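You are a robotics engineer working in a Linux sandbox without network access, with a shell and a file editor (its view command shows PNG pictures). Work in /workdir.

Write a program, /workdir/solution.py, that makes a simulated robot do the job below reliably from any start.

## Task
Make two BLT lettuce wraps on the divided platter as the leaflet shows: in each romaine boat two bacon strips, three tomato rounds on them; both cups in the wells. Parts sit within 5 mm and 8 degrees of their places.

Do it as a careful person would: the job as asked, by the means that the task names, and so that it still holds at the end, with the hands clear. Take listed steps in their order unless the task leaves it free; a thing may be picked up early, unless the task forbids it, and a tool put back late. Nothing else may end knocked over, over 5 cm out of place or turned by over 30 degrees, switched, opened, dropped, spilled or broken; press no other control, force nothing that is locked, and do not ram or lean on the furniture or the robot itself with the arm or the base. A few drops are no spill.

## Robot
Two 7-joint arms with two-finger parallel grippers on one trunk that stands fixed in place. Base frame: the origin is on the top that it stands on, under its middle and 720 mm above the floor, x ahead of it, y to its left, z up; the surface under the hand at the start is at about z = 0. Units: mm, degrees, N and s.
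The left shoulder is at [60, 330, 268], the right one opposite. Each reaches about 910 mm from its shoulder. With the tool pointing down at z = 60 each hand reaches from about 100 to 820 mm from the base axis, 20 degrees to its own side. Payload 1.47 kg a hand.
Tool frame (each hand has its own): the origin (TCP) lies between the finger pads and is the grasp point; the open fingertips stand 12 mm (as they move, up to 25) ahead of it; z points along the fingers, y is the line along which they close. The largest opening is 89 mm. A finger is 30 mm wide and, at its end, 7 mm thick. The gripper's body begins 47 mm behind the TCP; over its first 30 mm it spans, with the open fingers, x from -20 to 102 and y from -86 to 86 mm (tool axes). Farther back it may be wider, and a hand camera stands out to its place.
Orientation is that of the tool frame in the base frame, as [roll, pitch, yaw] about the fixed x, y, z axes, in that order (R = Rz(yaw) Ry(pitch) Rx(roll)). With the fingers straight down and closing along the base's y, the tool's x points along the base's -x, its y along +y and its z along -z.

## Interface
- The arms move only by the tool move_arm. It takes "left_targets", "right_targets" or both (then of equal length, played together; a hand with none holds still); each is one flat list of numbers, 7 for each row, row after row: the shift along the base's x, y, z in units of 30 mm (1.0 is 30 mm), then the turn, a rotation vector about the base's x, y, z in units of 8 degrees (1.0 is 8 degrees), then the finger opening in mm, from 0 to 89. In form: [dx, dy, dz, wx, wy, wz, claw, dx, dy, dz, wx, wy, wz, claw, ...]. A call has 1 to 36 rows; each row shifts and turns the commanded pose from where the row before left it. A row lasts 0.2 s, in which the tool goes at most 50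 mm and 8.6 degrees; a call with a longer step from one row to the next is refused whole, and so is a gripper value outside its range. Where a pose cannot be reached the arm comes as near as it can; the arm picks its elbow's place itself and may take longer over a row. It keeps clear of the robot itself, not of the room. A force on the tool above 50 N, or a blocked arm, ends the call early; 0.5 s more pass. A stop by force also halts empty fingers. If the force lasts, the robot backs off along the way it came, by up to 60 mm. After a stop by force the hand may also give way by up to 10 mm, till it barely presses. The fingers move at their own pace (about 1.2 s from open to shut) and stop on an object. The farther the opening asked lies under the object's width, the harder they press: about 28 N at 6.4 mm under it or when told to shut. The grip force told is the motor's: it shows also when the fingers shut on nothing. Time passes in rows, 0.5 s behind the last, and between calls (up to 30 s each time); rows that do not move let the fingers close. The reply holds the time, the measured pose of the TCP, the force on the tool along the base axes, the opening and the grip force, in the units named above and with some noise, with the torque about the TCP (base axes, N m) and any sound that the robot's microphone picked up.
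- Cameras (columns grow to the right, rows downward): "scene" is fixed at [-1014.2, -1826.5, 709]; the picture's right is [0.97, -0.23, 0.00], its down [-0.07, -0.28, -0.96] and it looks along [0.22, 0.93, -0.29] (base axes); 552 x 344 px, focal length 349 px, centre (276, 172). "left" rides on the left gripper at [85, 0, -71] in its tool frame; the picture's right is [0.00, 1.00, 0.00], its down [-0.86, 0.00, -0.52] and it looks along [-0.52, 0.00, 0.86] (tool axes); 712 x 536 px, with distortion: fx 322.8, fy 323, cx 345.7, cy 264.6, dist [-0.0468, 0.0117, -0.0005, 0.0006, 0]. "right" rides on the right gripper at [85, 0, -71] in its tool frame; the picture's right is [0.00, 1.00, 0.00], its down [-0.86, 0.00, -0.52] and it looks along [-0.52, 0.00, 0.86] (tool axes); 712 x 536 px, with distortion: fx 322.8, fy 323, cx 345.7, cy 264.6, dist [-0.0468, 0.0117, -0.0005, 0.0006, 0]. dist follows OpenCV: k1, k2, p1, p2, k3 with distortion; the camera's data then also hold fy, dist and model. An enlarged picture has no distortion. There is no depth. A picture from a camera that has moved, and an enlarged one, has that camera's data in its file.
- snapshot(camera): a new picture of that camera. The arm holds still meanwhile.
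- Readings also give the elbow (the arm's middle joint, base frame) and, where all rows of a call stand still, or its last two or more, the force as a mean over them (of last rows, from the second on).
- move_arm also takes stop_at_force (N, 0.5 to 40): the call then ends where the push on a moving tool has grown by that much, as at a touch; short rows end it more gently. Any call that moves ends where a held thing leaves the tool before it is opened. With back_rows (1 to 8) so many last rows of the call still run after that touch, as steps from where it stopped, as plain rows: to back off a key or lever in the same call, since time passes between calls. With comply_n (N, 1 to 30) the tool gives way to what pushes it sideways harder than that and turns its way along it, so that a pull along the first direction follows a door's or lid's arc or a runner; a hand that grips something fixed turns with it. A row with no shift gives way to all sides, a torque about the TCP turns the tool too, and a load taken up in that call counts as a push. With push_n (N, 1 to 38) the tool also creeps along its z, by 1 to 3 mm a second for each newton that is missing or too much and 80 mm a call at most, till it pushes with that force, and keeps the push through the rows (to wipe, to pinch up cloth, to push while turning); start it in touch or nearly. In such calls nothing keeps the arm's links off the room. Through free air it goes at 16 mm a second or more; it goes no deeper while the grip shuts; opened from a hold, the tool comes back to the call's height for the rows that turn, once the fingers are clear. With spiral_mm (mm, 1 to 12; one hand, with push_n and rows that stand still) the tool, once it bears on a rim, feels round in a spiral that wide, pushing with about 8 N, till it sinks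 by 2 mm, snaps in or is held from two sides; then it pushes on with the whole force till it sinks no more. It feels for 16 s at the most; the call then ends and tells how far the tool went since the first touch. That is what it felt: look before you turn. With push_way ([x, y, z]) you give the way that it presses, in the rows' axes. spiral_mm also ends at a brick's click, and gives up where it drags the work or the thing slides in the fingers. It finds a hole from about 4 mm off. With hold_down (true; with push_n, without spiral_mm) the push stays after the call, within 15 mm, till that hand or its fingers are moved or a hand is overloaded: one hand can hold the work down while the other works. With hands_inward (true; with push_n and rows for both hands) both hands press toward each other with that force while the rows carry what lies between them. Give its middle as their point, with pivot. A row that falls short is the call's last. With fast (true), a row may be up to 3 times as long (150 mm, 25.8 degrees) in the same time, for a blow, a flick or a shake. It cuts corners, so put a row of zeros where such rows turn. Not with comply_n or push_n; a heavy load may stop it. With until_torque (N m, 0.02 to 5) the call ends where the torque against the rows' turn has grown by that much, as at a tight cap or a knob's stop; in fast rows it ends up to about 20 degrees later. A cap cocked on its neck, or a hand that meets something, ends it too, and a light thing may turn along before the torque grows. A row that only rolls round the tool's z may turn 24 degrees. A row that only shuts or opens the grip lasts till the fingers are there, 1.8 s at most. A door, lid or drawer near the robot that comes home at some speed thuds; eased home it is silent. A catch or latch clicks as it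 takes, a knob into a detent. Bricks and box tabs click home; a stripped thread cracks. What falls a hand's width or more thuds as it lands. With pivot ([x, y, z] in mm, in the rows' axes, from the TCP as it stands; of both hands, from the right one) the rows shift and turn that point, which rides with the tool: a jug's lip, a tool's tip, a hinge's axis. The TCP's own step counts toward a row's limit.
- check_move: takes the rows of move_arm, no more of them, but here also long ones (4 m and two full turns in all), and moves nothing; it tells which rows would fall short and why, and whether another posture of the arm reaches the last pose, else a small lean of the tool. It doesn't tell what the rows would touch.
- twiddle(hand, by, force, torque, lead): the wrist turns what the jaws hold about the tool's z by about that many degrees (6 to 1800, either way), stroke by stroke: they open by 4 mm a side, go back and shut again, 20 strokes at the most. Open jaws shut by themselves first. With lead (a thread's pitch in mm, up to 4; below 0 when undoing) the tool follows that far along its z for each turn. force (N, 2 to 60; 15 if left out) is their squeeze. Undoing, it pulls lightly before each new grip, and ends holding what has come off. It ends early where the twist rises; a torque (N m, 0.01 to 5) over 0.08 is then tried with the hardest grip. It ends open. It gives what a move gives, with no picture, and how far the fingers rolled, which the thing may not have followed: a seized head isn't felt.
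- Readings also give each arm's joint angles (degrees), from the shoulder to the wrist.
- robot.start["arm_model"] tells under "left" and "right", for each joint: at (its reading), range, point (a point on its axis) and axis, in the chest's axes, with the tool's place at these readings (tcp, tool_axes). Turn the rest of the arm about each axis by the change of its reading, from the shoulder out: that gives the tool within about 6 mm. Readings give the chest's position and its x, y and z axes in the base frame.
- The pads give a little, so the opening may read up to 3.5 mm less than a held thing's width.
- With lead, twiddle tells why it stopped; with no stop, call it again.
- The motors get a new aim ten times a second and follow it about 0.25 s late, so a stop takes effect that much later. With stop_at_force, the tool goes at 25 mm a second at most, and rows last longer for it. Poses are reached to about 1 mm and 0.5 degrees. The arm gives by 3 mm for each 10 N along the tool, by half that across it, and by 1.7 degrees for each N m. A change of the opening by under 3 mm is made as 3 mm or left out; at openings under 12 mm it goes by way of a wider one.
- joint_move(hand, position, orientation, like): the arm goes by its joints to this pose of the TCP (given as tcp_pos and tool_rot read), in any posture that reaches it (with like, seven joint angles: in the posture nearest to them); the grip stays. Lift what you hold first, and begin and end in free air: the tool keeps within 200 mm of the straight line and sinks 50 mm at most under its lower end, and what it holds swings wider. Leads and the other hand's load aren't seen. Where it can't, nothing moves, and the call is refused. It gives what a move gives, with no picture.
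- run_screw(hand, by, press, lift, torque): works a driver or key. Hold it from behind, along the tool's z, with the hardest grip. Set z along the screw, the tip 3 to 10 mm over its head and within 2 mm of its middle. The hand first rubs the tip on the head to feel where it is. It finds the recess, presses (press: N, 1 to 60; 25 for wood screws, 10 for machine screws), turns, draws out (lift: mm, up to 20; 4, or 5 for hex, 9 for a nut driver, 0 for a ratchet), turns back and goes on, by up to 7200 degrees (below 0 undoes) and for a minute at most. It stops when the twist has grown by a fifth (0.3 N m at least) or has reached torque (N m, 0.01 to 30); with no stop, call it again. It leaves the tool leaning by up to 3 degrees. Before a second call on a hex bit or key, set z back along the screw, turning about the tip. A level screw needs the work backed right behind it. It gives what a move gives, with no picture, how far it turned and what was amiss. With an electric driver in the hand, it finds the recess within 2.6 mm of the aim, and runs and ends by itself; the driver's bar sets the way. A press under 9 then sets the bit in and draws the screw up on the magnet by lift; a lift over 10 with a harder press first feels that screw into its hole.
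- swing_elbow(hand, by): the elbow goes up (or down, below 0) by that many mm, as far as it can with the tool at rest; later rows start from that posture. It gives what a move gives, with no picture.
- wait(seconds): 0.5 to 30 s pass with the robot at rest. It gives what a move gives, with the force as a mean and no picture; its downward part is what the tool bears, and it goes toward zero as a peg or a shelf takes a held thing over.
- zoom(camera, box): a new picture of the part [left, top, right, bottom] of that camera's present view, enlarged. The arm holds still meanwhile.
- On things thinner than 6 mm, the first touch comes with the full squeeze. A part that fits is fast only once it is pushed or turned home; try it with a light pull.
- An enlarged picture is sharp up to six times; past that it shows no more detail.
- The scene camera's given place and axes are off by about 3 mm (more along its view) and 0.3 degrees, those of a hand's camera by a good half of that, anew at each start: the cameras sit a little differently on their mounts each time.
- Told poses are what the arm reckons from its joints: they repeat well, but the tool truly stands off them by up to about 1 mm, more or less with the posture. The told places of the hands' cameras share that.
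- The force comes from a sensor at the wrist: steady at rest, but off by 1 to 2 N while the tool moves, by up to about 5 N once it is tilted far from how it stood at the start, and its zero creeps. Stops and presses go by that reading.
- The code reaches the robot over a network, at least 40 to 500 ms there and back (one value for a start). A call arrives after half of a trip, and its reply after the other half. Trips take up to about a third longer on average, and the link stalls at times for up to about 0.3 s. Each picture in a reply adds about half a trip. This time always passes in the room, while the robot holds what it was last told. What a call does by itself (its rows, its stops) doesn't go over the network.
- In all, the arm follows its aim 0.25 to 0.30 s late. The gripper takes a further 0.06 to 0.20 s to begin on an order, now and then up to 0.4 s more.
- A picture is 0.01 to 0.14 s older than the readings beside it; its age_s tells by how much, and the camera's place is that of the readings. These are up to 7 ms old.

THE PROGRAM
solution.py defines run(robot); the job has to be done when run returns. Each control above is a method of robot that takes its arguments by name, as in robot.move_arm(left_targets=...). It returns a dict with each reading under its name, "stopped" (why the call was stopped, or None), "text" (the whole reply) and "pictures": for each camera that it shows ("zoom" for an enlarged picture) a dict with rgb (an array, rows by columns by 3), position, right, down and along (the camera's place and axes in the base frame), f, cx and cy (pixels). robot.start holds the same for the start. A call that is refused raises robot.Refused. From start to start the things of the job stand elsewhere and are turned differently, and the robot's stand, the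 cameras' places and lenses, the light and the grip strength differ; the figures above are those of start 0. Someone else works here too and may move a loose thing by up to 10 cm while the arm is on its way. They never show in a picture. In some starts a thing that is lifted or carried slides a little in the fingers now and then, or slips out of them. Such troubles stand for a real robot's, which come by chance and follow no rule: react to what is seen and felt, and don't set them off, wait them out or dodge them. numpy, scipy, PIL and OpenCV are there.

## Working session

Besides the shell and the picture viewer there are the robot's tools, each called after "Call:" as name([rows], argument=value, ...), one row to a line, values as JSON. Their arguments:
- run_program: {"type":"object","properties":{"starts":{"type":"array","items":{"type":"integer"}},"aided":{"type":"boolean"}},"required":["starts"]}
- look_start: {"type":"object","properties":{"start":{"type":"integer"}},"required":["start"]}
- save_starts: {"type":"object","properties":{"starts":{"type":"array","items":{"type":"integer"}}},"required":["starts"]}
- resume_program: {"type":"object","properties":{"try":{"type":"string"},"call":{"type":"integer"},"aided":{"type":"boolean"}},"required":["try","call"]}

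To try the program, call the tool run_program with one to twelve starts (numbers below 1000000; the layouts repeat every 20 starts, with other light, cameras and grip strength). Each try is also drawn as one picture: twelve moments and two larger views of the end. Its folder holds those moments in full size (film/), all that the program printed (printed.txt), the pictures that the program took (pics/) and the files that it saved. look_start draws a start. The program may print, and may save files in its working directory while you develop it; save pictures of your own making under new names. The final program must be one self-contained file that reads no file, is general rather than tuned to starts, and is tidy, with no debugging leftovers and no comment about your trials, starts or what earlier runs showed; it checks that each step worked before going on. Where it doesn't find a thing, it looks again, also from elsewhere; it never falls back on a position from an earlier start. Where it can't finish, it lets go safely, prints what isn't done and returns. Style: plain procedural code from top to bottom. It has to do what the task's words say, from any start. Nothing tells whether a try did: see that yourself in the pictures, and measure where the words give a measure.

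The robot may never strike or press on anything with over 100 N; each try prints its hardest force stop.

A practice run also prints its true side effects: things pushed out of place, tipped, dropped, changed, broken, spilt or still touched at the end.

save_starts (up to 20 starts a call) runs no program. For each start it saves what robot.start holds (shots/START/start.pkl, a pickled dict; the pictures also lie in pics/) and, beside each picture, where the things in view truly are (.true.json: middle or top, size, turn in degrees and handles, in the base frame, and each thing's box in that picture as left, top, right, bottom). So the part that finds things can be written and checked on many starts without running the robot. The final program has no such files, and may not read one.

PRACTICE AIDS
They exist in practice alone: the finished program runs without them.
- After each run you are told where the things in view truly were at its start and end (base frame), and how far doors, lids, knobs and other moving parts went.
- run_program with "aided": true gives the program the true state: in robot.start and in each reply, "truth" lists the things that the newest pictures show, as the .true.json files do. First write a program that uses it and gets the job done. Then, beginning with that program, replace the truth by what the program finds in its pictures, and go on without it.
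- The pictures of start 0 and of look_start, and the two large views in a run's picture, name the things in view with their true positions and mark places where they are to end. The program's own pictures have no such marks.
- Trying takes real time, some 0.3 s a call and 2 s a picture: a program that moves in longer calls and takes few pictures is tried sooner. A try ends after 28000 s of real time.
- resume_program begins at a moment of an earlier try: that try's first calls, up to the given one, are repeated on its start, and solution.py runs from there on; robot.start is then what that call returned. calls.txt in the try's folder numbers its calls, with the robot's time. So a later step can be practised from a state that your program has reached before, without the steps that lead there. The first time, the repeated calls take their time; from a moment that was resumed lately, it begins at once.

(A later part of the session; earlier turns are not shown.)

```bash
cd /workdir && cat build.sh && wc -l vis.py act.py dev.py
```

```text
#!/bin/bash
cd /workdir
if [ "$1" = final ]; then cat vis.py act.py | grep -v '#dev$' > solution.py; else cat vis.py act.py dev.py $1 > solution.py; fi
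python3 -m py_compile solution.py && wc -l solution.py
  364 vis.py
  810 act.py
   30 dev.py
 1204 total
```

```bash
cd /workdir && cat act.py | head -520
```

```text
# ---------------------------------------------------------------- moving

SIDE = {"left": 1, "right": -1}
FINGERS_DOWN = np.diag([-1.0, 1.0, -1.0])
CLOSE_IN = 200  # nearer to the column than this, the plain posture can't hold the tool upright
ROBOT = {}      # the robot, its last reply, each hand's ordered opening, and where a slip was felt


class Setback(Exception):
    """A step didn't work as planned."""


class LostHold(Setback):
    """The fingers don't hold the part."""


def reading(hand, name):
    return ROBOT["reply"][f"{hand}_{name}"]


def tool(hand):
    rot = Rotation.from_euler("xyz", reading(hand, "tool_rot"), degrees=True).as_matrix()
    return np.array(reading(hand, "tcp_pos"), float), rot


def pointing_down(yaw, pitch=0.0):
    """The tool with its camera looking toward `yaw`; a pitch makes the camera look steeper."""
    return turn([0, 0, yaw]) @ turn([0, pitch, 0]) @ FINGERS_DOWN


def yaw_of(rot):
    return heading_of(rot @ FINGERS_DOWN)


def column(hand):
    """Where the arm's own upright column stands."""
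    return np.array(ROBOT["robot"].start["arm_model"][hand]["point"][0][:2], float)


def radius(hand, position):
    return np.linalg.norm(position[..., :2] - column(hand), axis=-1)


def bearing(hand, position):
    dx, dy = position[:2] - column(hand)
    return np.degrees(np.arctan2(dy, dx))


def outward(hand, position):
    return turn([0, 0, bearing(hand, position)])[:, 0]


def leaning(hand, position, rot, lean):
    """The tool leant away from the column, so that its fingers point toward it."""
    return turn(np.cross([0, 0, lean], outward(hand, position))) @ rot


def twist(hand, pose):
    """How far the wrist is rolled from the middle of its range, at which the camera faces the column."""
    return wrap(yaw_of(pose[1]) - bearing(hand, pose[0]) - 180)


def rows_to(hand, goal, step):
    """Rows straight to the goal, but round the column, rolling the wrist the way that its joint allows."""
    pos, rot = tool(hand)
    yaw, goal_yaw = yaw_of(rot), yaw_of(goal[1])
    spin = wrap(goal_yaw - yaw)
    wrist = SIDE[hand] * reading(hand, "joint angles")[6] + spin - wrap(bearing(hand, goal[0]) - bearing(hand, pos))
    if abs(wrist) > 190 and abs(spin) > 20:
        spin -= 360 * np.sign(wrist)
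    lean = turn([0, 0, -yaw]) @ rot
    tip_over = turn_of(turn([0, 0, -goal_yaw]) @ goal[1] @ lean.T)
    least = min(radius(hand, pos), radius(hand, goal[0]), CLOSE_IN + 20)
    length = np.linalg.norm(goal[0] - pos) * max(1, least / radius(hand, np.linspace(pos, goal[0])).min())
    count = int(np.ceil(max(1, length / step, np.hypot(spin, np.linalg.norm(tip_over)) / 8)))
    rows = []
    for part, point in zip(np.linspace(0, 1, count + 1)[1:], np.linspace(pos, goal[0], count + 1)[1:]):
        next_pos = point + max(0, least - radius(hand, point)) * outward(hand, point)
        next_rot = turn([0, 0, yaw + spin * part]) @ turn(tip_over * part) @ lean
        rows.append([*(next_pos - pos) / 30, *turn_of(next_rot @ rot.T) / 8, ROBOT[hand]])
        pos, rot = next_pos, next_rot
    return rows


def play(hand, rows, **options):
    """Plays the rows. Returns why they were cut short, or an empty text."""
    for first in range(0, len(rows), 36):
        targets = [float(value) for row in rows[first:first + 36] for value in row]
        ROBOT["reply"] = ROBOT["robot"].move_arm(**{f"{hand}_targets": targets}, **options)
        if ROBOT["reply"]["stopped"]:
            return ROBOT["reply"]["stopped"]
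    return ""


def move(hand, goal, opening=None, step=40, touch=None, within=3.0):
    """Moves to the goal. With `touch` it ends where it meets that force, and returns True then.

    A light grip can feel like a slip, so a slip is only noted here; the next picture decides.
    """
    if opening is not None:
        ROBOT[hand] = opening
    gap = np.inf
    for _ in range(12):
        stopped = play(hand, rows_to(hand, goal, step), **({"stop_at_force": touch} if touch else {}))
        if "as was asked" in stopped:
            return True
        if "left the tool" in stopped:
            ROBOT["slip"] = tool(hand)[0]
            note("slip felt", ROBOT["slip"], reading(hand, "gripper_width"), reading(hand, "finger_force"))  #dev
            continue
        if stopped:
            raise Setback(stopped.split(";")[0])
        pos, rot = tool(hand)
        last_gap, gap = gap, max(np.linalg.norm(pos - goal[0]), np.linalg.norm(turn_of(rot @ goal[1].T)))
        if gap <= within:
            return False
        note("short", hand, pos, goal[0], reading(hand, "joint angles"))  #dev
        if gap > 0.8 * last_gap:
            break
    raise Setback("the arm fell short")


def set_fingers(hand, opening, rests=1):
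    ROBOT[hand] = opening
    if play(hand, [[0, 0, 0, 0, 0, 0, opening]] * (1 + rests)):
        ROBOT["reply"] = ROBOT["robot"].wait(seconds=2)


def at_height(hand, pose, height):
    """The pose at another height; close to the column, the way up slants outward."""
    slant = np.clip(150 - radius(hand, pose[0]), 0, max(0, 0.7 * (height - 55)))
    return np.r_[pose[0][:2], height] + slant * outward(hand, pose[0]), pose[1]


def rise(hand, height, step=40):
    if tool(hand)[0][2] < height - 1:
        move(hand, at_height(hand, tool(hand), height), step=step, within=25)


def change_posture(hand, roll=0.0, wrist_over=False, lean=0.0):
    """Takes the arm's plain posture, high over the table, or the one with the wrist turned over.

    With the wrist turned over the tool comes upright close to the arm's own column.
    """
    rise(hand, 130)
    pos, rot = tool(hand)
    direction, roll_joint = bearing(hand, pos), SIDE[hand] * roll
    like = [-SIDE[hand] * direction, -35, 0, 140, 0, 70, roll_joint]
    if wrist_over:
        way = 1 if roll_joint >= 0 else -1
        like = [like[0], 1.4 * lean - 15, 0, 130, 170 * way, -62, roll_joint - 172 * way]
    goal_rot = leaning(hand, pos, pointing_down(direction + 180 + roll), lean)
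    angles = Rotation.from_matrix(goal_rot).as_euler("xyz", degrees=True)
    for reach, height in ((np.clip(radius(hand, pos), 270, 340), 250), (360, 330), (260, 330)):
        spot = np.r_[column(hand), height] + reach * outward(hand, pos)
        move(hand, (spot, pointing_down(yaw_of(rot))), within=np.inf)
        note("posture", hand, wrist_over, reading(hand, "joint angles"))  #dev
        try:
            ROBOT["reply"] = ROBOT["robot"].joint_move(hand=hand, position=spot.tolist(), orientation=angles.tolist(),
                                                       like=[float(angle) for angle in like])
            return
        except ROBOT["robot"].Refused:
            continue
    raise Setback("the arm finds no way into its other posture")


def travel(hand, goal):
    """Takes the empty hand, open, to a pose well above the table, in the plain posture."""
    rise(hand, 110)
    if abs(reading(hand, "joint angles")[4]) > 90:
        change_posture(hand)
    move(hand, goal, opening=89, within=np.inf)
    joints = reading(hand, "joint angles")
    if max(abs(joints[2]), abs(joints[4])) > 50 or np.linalg.norm(tool(hand)[0] - goal[0]) > 15:
        change_posture(hand)
        move(hand, goal, within=np.inf)


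def park(hand):
    travel(hand, (np.array([300.0, SIDE[hand] * 480, 260]), pointing_down(180)))


def look(hand):
    picture = ROBOT["robot"].snapshot(camera=hand)
    keep(picture, hand)  #dev
    return make_view(picture["pictures"][hand], hand, tool(hand), reading(hand, "gripper_width"))


def overview(hand, x, y, height=270.0):
    travel(hand, (np.array([x, y, height]), pointing_down(180, 15)))
    return look(hand)


# ---------------------------------------------------------------- the platter

# The leaflet's places in its order, as (ahead, left, up) from the platter's middle. Of one
# kind the place farthest from the hand comes first, so that nothing is carried over it later.
PLACES = {
    "boat": [(0, -96, 12), (0, 96, 12)],
    "bacon": [(3, lane + side, 4) for lane in (96, -96) for side in (14, -14)],
    "tomato": [(ahead, lane, 10) for lane in (96, -96) for ahead in (44, 3, -38)],
    "pickle": [(52, 0, 15.5)],
    "sauce": [(-52, 0, 15.5)],
}
PLATTER = {}  # its pose as each hand measures it
PLACED = {}   # for each filled place, as a pair of kind and position: the part's pose on the platter


def open_places(kind):
    return [place for place in PLACES[kind] if (kind, place) not in PLACED]


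def placed_parts(platter):
    return [(kind, compose(platter, pose)) for (kind, _), pose in PLACED.items()]


def find_platter(hand):
    for x in (370, 300, 440):
        for y in (60, -80, 200, 340):
            view = overview(hand, x, SIDE[hand] * y)
            for rough in search("platter", view)[:3]:
                pose, quality = fit("platter", rough, [without(view, placed_parts(rough))], [10, 10, 3, 0.5, 0.5, 5])
                note("platter", pose, quality)  #dev
                if quality > 0.9:
                    return level([*pose[0][:2], 7], heading_of(pose[1]))
    raise Setback("the platter isn't to be seen")


def calibrate(hand, pose):
    """Finds the camera's true mount and its colour cast from three views of the empty platter."""
    for _ in range(3):
        views = []
        for roll in (-100, 0, 100):
            rot = pointing_down(bearing(hand, pose[0]) + 180 + roll, 12)
            travel(hand, (np.r_[pose[0][:2] + 10 * rot[:2, 0], 190], rot))
            views.append(look(hand))
        pose, quality = fit("platter", pose, views, [20, 20, 0.1, 0.05, 0.05, 5], with_mount=True)
        note("calibrated", hand, pose, quality, MOUNT[hand])  #dev
        if quality > 0.8:
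            break
        MOUNT[hand] = np.zeros(6)
        pose = find_platter(hand)
    else:
        raise Setback("the views of the platter don't agree")
    floor = carried(pose, [(a, b, -1) for a in range(-90, 91, 10) for b in (-120, -100, -80, 80, 100, 120)])
    colours = np.vstack([sample(view["log"], project(view, floor)[None])[0] for view in views])
    seen = np.hstack([sample(view["free"], project(view, floor)[None])[0] for view in views]) > 0.9
    colours = colours[seen & (colours.max(axis=1) < np.log(252))]
    if len(colours) > 20:
        CAST[hand] = np.median(colours - colours[:, 1:2], axis=0)
    PLATTER[hand] = pose


def follow_platter(hand, view, cover=(), least=2.5):
    """Whether a picture shows the platter where it was; a small slide of over `least` is taken up."""
    pose, quality = fit("platter", PLATTER[hand], [without(view, [*cover, *placed_parts(PLATTER[hand])])],
                        [3, 3, 0.1, 0.05, 0.05, 1.5])
    slid = np.linalg.norm(carried(pose, SHAPE["platter"]) - carried(PLATTER[hand], SHAPE["platter"]), axis=1).max()
    note("follow %.2f %.2f" % (quality, slid), pose[0] - PLATTER[hand][0])  #dev
    if quality > 0.85 and slid > least:
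        PLATTER[hand] = pose
    return quality > 0.55


def platter_view(hand):
    """A picture of the whole platter, which is sought anew if it has been moved."""
    view = overview(hand, PLATTER[hand][0][0] + 40, PLATTER[hand][0][1], 220.0)
    if not follow_platter(hand, view):
        PLATTER["left"] = PLATTER["right"] = find_platter(hand)
        view = overview(hand, PLATTER[hand][0][0] + 40, PLATTER[hand][0][1], 220.0)
    return view


def leaflet_overlap(hand, points):
    """How deep points reach into the room that is left free for the leaflet, leaning behind the platter."""
    a, b, z = ((points - PLATTER[hand][0]) @ PLATTER[hand][1]).T
    return max(0.0, np.minimum(a - 155 - 0.65 * z, 340 - abs(b)).max())


def on_platter(hand, position, margin=10):
    a, b, _ = PLATTER[hand][1].T @ (position - PLATTER[hand][0]).T
    return (abs(a) < 113 + margin) & (abs(b) < 147 + margin)


def look_of(hand, kind, pose):
    """The outline to fit: of a tomato round in a boat, on the bacon, only the top face stands out."""
    a, b, _ = relative(PLATTER[hand], pose)[0]
    return "topping" if kind == "tomato" and abs(a) < 75 and abs(abs(b) - 96) < 40 else kind


# ---------------------------------------------------------------- picking up

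LONG = ("boat", "bacon")
FLAT = ("bacon", "tomato")
CUPS = ("pickle", "sauce")
HALF_HEIGHT = {"boat": 13, "bacon": 2, "tomato": 4, "pickle": 16.5, "sauce": 16.5}
# The openings to come down with, to grip and to let go; the food takes only about a millimetre's squeeze.
OPEN = {"boat": 89, "bacon": 36, "tomato": 49, "pickle": 70, "sauce": 70}
SHUT = {"boat": 76.5, "bacon": 26.2, "tomato": 37.6, "pickle": 52, "sauce": 52}
LET_GO = {"boat": 89, "bacon": 31, "tomato": 44, "pickle": 64, "sauce": 64}
# The least force that a grip must show, and the step by which it gets tighter until it does.
LEAST_GRIP = {"boat": 2.5, "bacon": 0.5, "tomato": 0.2, "pickle": 3, "sauce": 3}
TIGHTER = 0.9
STROKE = 3   # the least change of the opening that the gripper makes
DENTING = 7  # the force from which soft food keeps a dent
HAND_CORNERS = np.array([(x, y, z) for x in (-20, 115) for y in (-86, 86) for z in (-47, -90)])
IN_HAND_DOUBT = [1.0, 0.5, 3, 1.5, 6, 1.5]  # a held part may slide or sag between the pads


def grip_point(kind, pose):
    """Where the TCP is to be: a boat is held toward its stem, where it fits the fingers, a cup by its rim."""
    if kind == "boat":
        return carried(pose, [-55, 0, 7]) + [0, 0, 7]
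    if kind in FLAT:
        return pose[0] + [0, 0, tip_ahead(SHUT[kind]) - HALF_HEIGHT[kind] + 0.5]
    return carried(pose, [0, 0, 15]) + [0, 0, 9]


def run_up(kind, pose):
    """From the grip to where the fingers come down: round a boat they do so nearer to its narrow stem."""
    return pose[1][:, 0] * (-22 if kind == "boat" else 0)


def is_close_in(hand, kind, pose):
    point = grip_point(kind, pose)
    return min(radius(hand, point), radius(hand, point + run_up(kind, pose))) < CLOSE_IN


def loose_parts(hand, kind, view):
    """The parts of that kind in a picture that aren't in their places yet, with how well each shows."""
    found = []
    placed = [pose for other_kind, pose in placed_parts(PLATTER[hand]) if other_kind == kind]
    for rough in search(kind, view, placed):
        guesses = [rough]
        if kind in CUPS:  # a cup may stand aslant on a board's edge
            guesses += [(rough[0] - turn(tip)[:, 2] * [16, 16, 0], turn(tip)) for tip in ring(20, 0, 4)]
        fits = [fit(look_of(hand, kind, rough), guess, [view], [10, 10, 2, 8, 8, 8], reaches=(12, 6, 3, 2))
                for guess in guesses]
        pose, quality = max(fits, key=lambda result: result[1] - tilt_of(result[0][1]) / 200)
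        known = any(np.linalg.norm(pose[0][:2] - other[0][:2]) < 10 for other in placed)
        least = 0.8 if kind in CUPS or leaflet_overlap(hand, pose[0][None] * [1, 1, 0]) else 0.55
        note("  seen", kind, pose, quality, known)  #dev
        if quality > least and not known and radius(hand, pose[0]) < 680:
            found.append((pose, quality))
    return found


def find_part(hand, kind, lost_at=None):
    """Looks from one spot after another for a part. Returns its pose and the picture that shows it.

    After a setback it looks on the platter first, and then where that happened.
    """
    spots = []
    if lost_at is not None:
        view = platter_view(hand)
        for pose, _ in loose_parts(hand, kind, view):
            if on_platter(hand, pose[0]):
                return pose, view
        spots.append(np.clip(lost_at[:2] + [50, 0], [320, -650], [430, 650]))
    spots += [PLATTER[hand][0][:2] + [ahead, SIDE[hand] * aside]
              for ahead in (60, -10, 130) for aside in (310, 190, 430, 0, 550, -150)]
    for spot in spots:
        view = overview(hand, *spot)
        found = loose_parts(hand, kind, view)
        if found:
            near = spot if lost_at is None else lost_at[:2]
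            pose, _ = min(found, key=lambda part: (part[1] < 0.7, not on_platter(hand, part[0][0]),
                                                   max(0, CLOSE_IN - radius(hand, part[0][0])),
                                                   np.linalg.norm(part[0][0][:2] - near)))
            return pose, view
    return None, None


def choose_yaw(hand, kind, pose, view, avoid):
    """The turn of the hand that leaves most room for the fingers and suits the arm."""
    point = grip_point(kind, pose)
    grid, _, clutter = clutter_plan(view, pose[0][2] + HALF_HEIGHT[kind] / 2)
    pads = [(x, side * (OPEN[kind] / 2 + y), 0) for x in range(-16, 17, 4) for y in (2, 5, 8, 11) for side in (-1, 1)]
    costs = {}
    for yaw in [heading_of(pose[1]), heading_of(pose[1]) + 180] if kind in LONG else range(0, 360, 10):
        grasp = point, pointing_down(yaw)
        cells = (carried(grasp, pads)[:, :2] - grid[0, 0]) / CELL
        roll = abs(twist(hand, grasp))
        cost = 100 * sample(clutter, cells[None, :, ::-1]).mean() + abs(wrap(yaw - 180)) / 12
        cost += 5 * leaflet_overlap(hand, carried(grasp, HAND_CORNERS)) + 5 * max(0, roll - 140)
        cost += sum(30 * np.cos(np.radians(yaw - tried)) ** 8 for tried in avoid)
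        if is_close_in(hand, kind, pose):
            cost += 2 * max(0, roll - np.clip(radius(hand, point) - 85, 20, 45)) + 3 * max(0, 10 - roll)
        if kind not in LONG and tilt_of(pose[1]) > 10:
            cost += 300 * abs(pose[1][:, 2] @ grasp[1][:, 1])
        costs[yaw] = cost
    return min(costs, key=costs.get)


def grasp_pose(hand, kind, pose, yaw):
    """The tool's pose for the grip: in line with a long part, and leaning away from a column close by."""
    point, rot = grip_point(kind, pose), pointing_down(yaw)
    if kind in LONG:
        heading, slope = heading_of(pose[1]), np.degrees(np.arcsin(pose[1][2, 0]))
        pitch = np.clip(-slope, -25, 25) if abs(slope) > 4 else 0
        rot = turn([0, 0, heading]) @ turn([0, pitch, 0]) @ pointing_down(0 if abs(wrap(yaw - heading)) < 90 else 180)
    away, distance = outward(hand, point), radius(hand, point)
    if kind in CUPS:  # the pads are wide enough to take a cup a little off its middle
        aside = np.clip(138 - distance, 0, 7)
        point, distance = point + away * aside, distance + aside
    lean = np.clip(0.65 * (138 - distance), 0, 21)
    if kind in FLAT:  # the leaning fingertips' low corner must come beside the part
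        point = point - away * np.clip(distance - 101, 0, 0.35 * lean)
    leant = leaning(hand, point, rot, lean)
    return point + (rot - leant)[:, 2] * (tip_ahead(SHUT[kind]) if kind in FLAT else 9), leant


def lowest_tip(pose, opening):
    return carried(pose, [(x, y, tip_ahead(opening)) for x in (-15, 15)
                          for y in (-opening / 2 - 7, opening / 2 + 7)])[:, 2].min()


def with_tips_at(pose, opening, height):
    return raised(pose, height - lowest_tip(pose, opening))


def measure_again(hand, kind, pose, views):
    """Adds a picture from where the hand is, and refines the part's pose with it."""
    views.append(look(hand))
    pose, _ = fit(look_of(hand, kind, pose), pose, views, [10, 10, 6, 10, 10, 8])
    _, quality = fit(look_of(hand, kind, pose), pose, views[-1:], [1, 1, 0.5, 2, 2, 1], reaches=(2.5,))
    note("measured", kind, pose, quality, off=(kind, pose))  #dev
    if quality < 0.5:
        raise Setback(f"the {kind} isn't where it was seen")
    return pose


def come_down_round(hand, kind, pose, yaw, view):
    """Lowers the open fingers round a part, looking again on the way. Returns the part's pose."""
    opening, half, views = OPEN[kind], HALF_HEIGHT[kind], [view]
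    grasp = grasp_pose(hand, kind, pose, yaw)
    if is_close_in(hand, kind, pose):
        change_posture(hand, twist(hand, grasp), wrist_over=True)
    elif abs(reading(hand, "joint angles")[2]) > 25:
        change_posture(hand, twist(hand, tool(hand)))
    height = with_tips_at(grasp, opening, max(60, pose[0][2] + half + 35))[0][2]
    move(hand, at_height(hand, grasp, height + 60), opening=opening, within=40)
    move(hand, at_height(hand, grasp, height), step=30, within=8)
    pose = measure_again(hand, kind, pose, views)
    top = pose[0][2] + half + SHAPE[kind][:, 1].max() * np.sin(np.radians(tilt_of(pose[1])))
    if move(hand, with_tips_at(grasp_pose(hand, kind, pose, yaw), opening, top + 7), step=4, touch=3, within=5):
        raise Setback(f"something is in the way over the {kind}")
    pose = measure_again(hand, kind, pose, views)
    grasp = grasp_pose(hand, kind, pose, yaw)
    entry = grasp[0] + run_up(kind, pose), grasp[1]
    move(hand, with_tips_at(entry, opening, top + 5), step=4)
    if kind not in FLAT:
        if move(hand, entry, step=1.5, touch=2.5) or move(hand, grasp, step=2, touch=2.5):
            raise Setback(f"a finger met the {kind} or its neighbour")
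        return pose
    touched = move(hand, with_tips_at(grasp, opening, pose[0][2] - half - 3), step=1, touch=2)
    ground = lowest_tip(tool(hand), opening)
    note("ground %.1f" % ground, touched)  #dev
    if ground > pose[0][2] + half + 0.7:
        raise Setback(f"a finger met the {kind} or its neighbour")
    if touched:
        move(hand, raised(tool(hand), 0.3 + tip_ahead(SHUT[kind]) - tip_ahead(opening)))
        if tilt_of(pose[1]) < 8 and abs(ground + half - pose[0][2]) < 3:
            pose = level([*pose[0][:2], ground + half - 0.2], heading_of(pose[1]))
    return pose


def measure_held(hand, kind, held, doubt):
    """The held part's pose in the tool frame, and the picture that shows it.

    If it doesn't show, the hand looks once more against another background.
    """
    for again in (False, True):
        if again:
            rise(hand, tool(hand)[0][2] + 35, step=10)
        view = look(hand)
        pose, quality = fit(kind, held, [dict(view, camera=relative(tool(hand), view["camera"]))], doubt)
        note("held", kind, pose[0], turn_of(pose[1] @ FINGERS_DOWN)[:2], quality, reading(hand, "finger_force"), off=(kind, compose(tool(hand), pose)))  #dev
        if quality > 0.5 and abs(pose[0][2] - held[0][2]) < (20 if kind == "boat" else 8):
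            return pose, view
    if reading(hand, "finger_force") < 0.5:
        set_fingers(hand, LET_GO[kind])
    raise LostHold(f"the {kind} isn't between the fingers")


def small_stroke(hand):
    """Shuts the fingers by the least stroke that they make, as which they take any smaller order.

    It is one short row, and then time to carry it out: while rows run, fingers that
    start late overshoot, which would crush the food.
    """
    set_fingers(hand, reading(hand, "gripper_width") - 0.75 * STROKE, rests=0)
    time.sleep(0.5)
    ROBOT["reply"] = ROBOT["robot"].wait(seconds=0.5)


def shut_on(hand, kind, opening):
    """Shuts the fingers to that opening, and a little farther each time until they hold the part gently."""
    for opening in opening - TIGHTER * np.arange(5):
        set_fingers(hand, opening + 2 * STROKE)
        small_stroke(hand)
        small_stroke(hand)
        note("grip", kind, opening, reading(hand, "gripper_width"), reading(hand, "finger_force"))  #dev
        if LEAST_GRIP[kind] <= reading(hand, "finger_force") < (DENTING if kind in FLAT else np.inf):
            return
    raise LostHold(f"the fingers have no proper hold on the {kind}")


def pick_up(hand, kind, pose, view, tried, lost_holds):
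    """Grips a part, with the hand turned otherwise than in `tried`. Returns its pose in the tool frame."""
    yaw = choose_yaw(hand, kind, pose, view, tried)
    tried.append(yaw)
    note("PICK", kind, pose, yaw)  #dev
    pose = come_down_round(hand, kind, pose, yaw, view)
    shut_on(hand, kind, SHUT[kind] - TIGHTER * np.clip((lost_holds - 1) / 3, 0, 1))
    position, rot = relative(tool(hand), pose)
    return measure_held(hand, kind, (position * [1, 0, 1], rot), [3, 1, 0.5, 2, 3, 2])[0]
```

```bash
cd /workdir && sed -n '520,810p' act.py
```

```text
# ---------------------------------------------------------------- setting down

def turned_by(kind, rot):
    """How far a part is turned from the way it is to lie; a strip may lie either way round."""
    return {"boat": heading_of(rot), "bacon": wrap(2 * heading_of(rot)) / 2}.get(kind, 0.0)


def tool_pose_for(kind, held, target, yaw):
    """The tool's pose that has the held part level at the target, with the hand turned about as `yaw`."""
    rot = pointing_down(yaw)
    normal = rot @ held[1][:, 2]
    axis = np.cross(normal * np.sign(normal[2]), [0, 0, 1])
    tilt = tilt_of(rot @ held[1])
    if tilt > (2 if kind == "boat" else 5):
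        rot = turn(axis / np.linalg.norm(axis) * min(tilt, 15)) @ rot
    rot = turn([0, 0, -turned_by(kind, target[1].T @ rot @ held[1])]) @ rot
    return target[0] - rot @ held[0], rot


def carry(hand, kind, held, goal):
    """Lifts the held part just clear of everything on the table and brings it over the goal."""
    height = (65 if kind == "boat" else 48) + HALF_HEIGHT[kind] - (goal[1] @ held[0])[2]
    move(hand, raised(tool(hand), 10), step=5, within=8)
    rise(hand, height, step=25)
    move(hand, (np.r_[goal[0][:2], height], goal[1]), step=30)


def let_go(hand, kind):
    set_fingers(hand, LET_GO[kind], rests=2)
    move(hand, raised(tool(hand), 25), step=8, within=15)


def free_spot(hand, kind, pose, view):
    """A bare spot near a part, on a board if there is one, where the plain posture reaches well."""
    grid, uv, clutter = clutter_plan(view, 8)
    room = depth_inside(kind, heading_of(pose[1]), margin=20) > -14
    cost = 3000 * (1 - mean_under(1 - clutter, room)) + np.linalg.norm(grid - pose[0][:2], axis=2)
    cost += 120 * mean_under(sample(colour_map(view, "wood"), uv), room)
    grip_offset = grip_point(kind, pose)[:2] - pose[0][:2]
    points = np.c_[grid.reshape(-1, 2), np.zeros(cost.size)]
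    cost[radius(hand, grid + grip_offset) < CLOSE_IN + 15 + np.linalg.norm(run_up(kind, pose))] = np.inf
    cost[on_platter(hand, points, 40).reshape(cost.shape)] = np.inf
    note("spot", grid[np.unravel_index(cost.argmin(), cost.shape)], cost.min())  #dev
    return level([*grid[np.unravel_index(cost.argmin(), cost.shape)], 8 + HALF_HEIGHT[kind]], heading_of(pose[1]))


def move_out(hand, kind, held, spot):
    """Lays the held part flat on a spot, from where it can be taken anew."""
    yaw = yaw_of(tool(hand)[1])
    if kind not in LONG:
        yaw += wrap(bearing(hand, spot[0]) - bearing(hand, tool(hand)[0]))
    goal = tool_pose_for(kind, held, spot, yaw)
    carry(hand, kind, held, goal)
    held, _ = measure_held(hand, kind, held, IN_HAND_DOUBT)
    if not move(hand, raised(goal, 8), step=4, touch=3):
        move(hand, raised(goal, -12), step=1, touch=2)
    let_go(hand, kind)


def set_down(hand, kind, held, aim):
    """Brings the held part to `aim`, a pose on the platter, and lets it go there."""
    def goal(above=0.0):
        pose = tool_pose_for(kind, held, compose(PLATTER[hand], aim), heading_of(PLATTER[hand][1]) + 180)
        # Food is let go just above its bed, so that the fingers stay off the boat's sloping walls.
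        tips = 22.5 if kind == "bacon" else 17
        return raised(pose, above + max(0, tips - lowest_tip(pose, SHUT[kind])))

    if kind == "boat" and np.linalg.norm(goal()[0] - tool(hand)[0]) < 30:
        move(hand, raised(tool(hand), 10), step=5)
    else:
        # The last stretch comes in from the side, so that it doesn't pass over the part's neighbours.
        aside = 0 if kind in CUPS else 70 * SIDE[hand]
        carry(hand, kind, held, (goal()[0] + PLATTER[hand][1][:, 1] * aside, goal()[1]))
        held, view = measure_held(hand, kind, held, IN_HAND_DOUBT)
        follow_platter(hand, view, [(kind, compose(tool(hand), held))], least=6)
        move(hand, (np.r_[goal()[0][:2], tool(hand)[0][2]], goal()[1]), step=25)
    move(hand, goal(12), step=10)
    held, _ = measure_held(hand, kind, held, IN_HAND_DOUBT)
    move(hand, goal(8), step=4)
    move(hand, goal(0 if kind in FLAT else -1.5), step=1.3, touch=2.5)
    note("down", bool(ROBOT["reply"]["stopped"]), tool(hand)[0] - goal()[0], reading(hand, "force"), reading(hand, "joint angles"))  #dev
    let_go(hand, kind)


def drag(hand, over, top, change):
    """From a pose over a flat part, rests the shut fingertips on its top and draws it along.

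    Returns whether they stayed on it to the end.
    """
    move(hand, at_height(hand, over, with_tips_at(over, 0, top + 45)[0][2]), opening=0, step=30, within=12)
    set_fingers(hand, 0, rests=2)
    unloaded = reading(hand, "force")[2]
    move(hand, with_tips_at(over, 0, top + 15), step=15, within=5)
    stayed = (move(hand, with_tips_at(over, 0, top + 5), step=3, touch=2)
              or move(hand, with_tips_at(over, 0, top - 12), step=1, touch=2))
    if stayed:
        note("DRAG", change, lowest_tip(tool(hand), 0), unloaded, reading(hand, "force"), reading(hand, "joint angles"))  #dev
        start = tool(hand)
        rows = rows_to(hand, shifted(start, change), 1.5)
        play(hand, rows, push_n=float(max(1, 2 + unloaded)), push_way=[0, 0, -1])
        note("dragged", lowest_tip(tool(hand), 0), reading(hand, "force"))  #dev
        stayed = tool(hand)[0][2] > start[0][2] - 4
    rise(hand, 90, step=10)
    return stayed


def slide(hand, kind, pose, aim):
    """Draws a flat part from one pose on the platter to another."""
    over = compose(PLATTER[hand], pose)[0], pointing_down(heading_of(PLATTER[hand][1]) + 180)
    shift = 1.1 * PLATTER[hand][1] @ (aim[0] - pose[0]) * [1, 1, 0]  # the part lags a little
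    drag(hand, over, over[0][2] + HALF_HEIGHT[kind], np.r_[shift, 0, 0, -turned_by(kind, pose[1])])


def draw_out(hand, pose, view):
    """Draws a tomato round away from the column, where it lies too close for the fingers to get beside it."""
    lean, away, distance = 25, outward(hand, pose[0]), radius(hand, pose[0])
    change_posture(hand, wrist_over=True, lean=lean)
    rot = leaning(hand, pose[0], pointing_down(bearing(hand, pose[0]) + 180), lean)
    move(hand, (np.r_[pose[0][:2], 110] + 60 * away, rot), opening=OPEN["tomato"], within=25)
    measure_again(hand, "tomato", pose, [view])
    # The fingertips' low corner goes on its middle; on its outer half if it hangs over an edge or is out of reach.
    low_corner = pose[0] + away * max(10 if tilt_of(pose[1]) > 8 else 0, 117 - distance)
    over = low_corner - rot @ [15, 0, tip_ahead(0)], rot
    if not drag(hand, over, carried(pose, SHAPE["tomato"])[:, 2].max(), np.r_[away * (160 - distance), 0, 0, 0]):
        raise Setback("the fingertips slid off the tomato")


def clear_hand(hand, kind):
    """After a setback: lays down what the hand may still hold, and lifts the hand."""
    if 0 < ROBOT[hand] < LET_GO[kind]:
        move(hand, with_tips_at(tool(hand), ROBOT[hand], 0), step=1.5, touch=2, within=np.inf)
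        let_go(hand, kind)
    rise(hand, 110, step=15)


# ---------------------------------------------------------------- checking

def aim_for(kind, place):
    """Where to set a part: at its place, in line with its boat, and just clear of its neighbours."""
    aim = np.array(place, float)
    if kind == "boat":  # it comes to rest a little short of where it is held
        return level(aim + [1.2, 0, 0])
    if kind in CUPS:
        return level(aim)
    for (other_kind, other_place), pose in PLACED.items():
        apart = np.subtract(place, other_place)
        if other_kind == "boat" and abs(apart[1]) < 30:
            aim[:2] += (carried(pose, apart) - place)[:2] / 2 + (apart[:2] - [3, 0]) * [0.03, 0.06]
    axis, gap = (1, 29.3) if kind == "bacon" else (0, 41.7)
    for (other_kind, _), pose in PLACED.items():
        apart = aim - pose[0]
        if other_kind == kind and np.linalg.norm(apart[:2]) < gap:
            aim[axis] += np.sign(apart[axis]) * min(gap - abs(apart[axis]), 2)
    return level(aim)


def pose_on_platter(hand, kind, guess, view):
    """The pose on the platter of a part near `guess`; None if the picture doesn't show it there."""
    pose = compose(PLATTER[hand], guess)
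    pose, quality = fit(look_of(hand, kind, pose), pose, [view], [5, 5, 0.5, 3, 3, 5])
    near = min(PLACES[kind], key=lambda place: np.linalg.norm(guess[0] - place))  #dev
    note("placed", kind, near, relative(PLATTER[hand], pose)[0] - near, heading_of(relative(PLATTER[hand], pose)[1]), tilt_of(pose[1]), quality, off=(kind, pose), true_place=near)  #dev
    return relative(PLATTER[hand], pose) if quality > 0.65 else None


def measure_placed(hand, kind, guess):
    """The same, from close by and from up to three sides."""
    for ahead, aside in ((15, 0), (-25, -40), (40, 40)):
        spot = carried(PLATTER[hand], [guess[0][0] / 2 + ahead, 0.8 * guess[0][1] + aside, 150])
        rise(hand, 90)
        move(hand, (spot, pointing_down(heading_of(PLATTER[hand][1]) + 180, 10)), opening=89, within=20)
        view = look(hand)
        if not follow_platter(hand, view, [(kind, compose(PLATTER[hand], guess))]):
            continue
        pose = pose_on_platter(hand, kind, guess, view)
        if pose is not None:
            return pose
    return None


def sits_well(kind, place, pose, slack=0.0):
    """Whether a part is safely within the task's limits, and leaves its neighbours their room."""
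    if pose is None:
        return False
    most_off, most_turned = (3.3, 3.5) if kind == "boat" else (3.7, 6)
    room = {"bacon": 26.2, "tomato": 38.8}.get(kind, 0)
    others = [PLACED.get((kind, other), level(other))[0] for other in PLACES[kind] if other != place]
    return (np.linalg.norm(pose[0][:2] - place[:2]) < most_off + slack and tilt_of(pose[1]) < 7
            and abs(turned_by(kind, pose[1])) < most_turned + slack
            and all(np.linalg.norm((pose[0] - other)[:2]) > room - slack for other in others))


def settle(hand, kind, place, guess):
    """Measures the part at a place and slides a flat one home. Returns whether it sits well then."""
    for slides_left in range(3 if kind in FLAT else 0, -1, -1):
        pose = measure_placed(hand, kind, guess)
        if sits_well(kind, place, pose):
            PLACED[kind, place] = pose
            return True
        if pose is None or not slides_left:
            return False
        guess = aim_for(kind, place)
        slide(hand, kind, pose, guess)


def check_platter(hand):
    """Measures the placed parts anew, and reopens the places of those that have shifted."""
    view = platter_view(hand)
    bacon_covered = any(kind == "tomato" for kind, _ in PLACED)
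    for (kind, place), guess in list(PLACED.items()):
        if kind == "bacon" and bacon_covered:
            continue
        if not sits_well(kind, place, pose_on_platter(hand, kind, guess, view), 0.8) \
                and not sits_well(kind, place, measure_placed(hand, kind, guess), 0.8):
            print(f"a {kind} has left its place")
            del PLACED[kind, place]


# ---------------------------------------------------------------- the job

def place_one(hand, kind, pose, view, tried, lost_holds):
    """Takes a part to an open place, or one step toward it."""
    position, rot = relative(PLATTER[hand], pose)
    place = min(open_places(kind), key=lambda place: np.linalg.norm(position[:2] - place[:2]))
    if np.linalg.norm(position[:2] - place[:2]) > 25 or abs(turned_by(kind, rot)) > 20:
        place = open_places(kind)[0]
    elif settle(hand, kind, place, level([*position[:2], place[2]], turned_by(kind, rot))):
        return
    if kind == "tomato" and radius(hand, pose[0]) < 130 and len(tried) % 3 < 2:
        tried.append(bearing(hand, pose[0]))
        draw_out(hand, pose, view)
        return
    held = pick_up(hand, kind, pose, view, tried, lost_holds)
    aslant = kind not in LONG and tilt_of(tool(hand)[1] @ held[1]) > 10
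    if is_close_in(hand, kind, pose) or (aslant and not on_platter(hand, pose[0])):
        move_out(hand, kind, held, free_spot(hand, kind, pose, view))
        return
    aim = aim_for(kind, place)
    set_down(hand, kind, held, aim)
    if not settle(hand, kind, place, aim):
        raise Setback(f"the {kind} doesn't sit in its place")


def fill_places(hand, kind):
    lost_at, tried, setbacks = None, [], []
    for _ in range(2 * len(PLACES[kind]) + 16):
        pose, view = find_part(hand, kind, lost_at)
        if pose is None:
            raise Setback(f"no more {kind} is to be seen")
        ROBOT["slip"] = None
        try:
            place_one(hand, kind, pose, view, tried, sum(isinstance(setback, LostHold) for setback in setbacks))
            lost_at, tried, setbacks = None, [], []
        except Setback as setback:
            print(f"{kind}: {setback}")
            lost_at = tool(hand)[0] if ROBOT["slip"] is None else ROBOT["slip"]
            setbacks.append(setback)
            clear_hand(hand, kind)
        if not open_places(kind):
            return
        if len(setbacks) > 8:
            break
    raise Setback(f"too many setbacks with the {kind}")


def run(robot):
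    ROBOT.update(robot=robot, reply=robot.start, left=89, right=89, slip=None)
    try:
        park("left")
        calibrate("right", find_platter("right"))
        park("right")
        calibrate("left", PLATTER["right"])
        for _ in range(3 * len(PLACES)):
            unfinished = [kind for kind in PLACES if open_places(kind)]
            if not unfinished:
                break
            hand, idle_hand = ("right", "left") if unfinished[0] in FLAT else ("left", "right")
            park(idle_hand)
            fill_places(hand, unfinished[0])
            check_platter(hand)
    except Setback as setback:
        print(f"giving up: {setback}")
        for hand in SIDE:
            set_fingers(hand, 89)
            play(hand, rows_to(hand, at_height(hand, tool(hand), 270), 20))
    for kind in PLACES:
        if open_places(kind):
            print(f"not done: {len(open_places(kind))} of {len(PLACES[kind])} places for {kind}")
    final()  #dev
```

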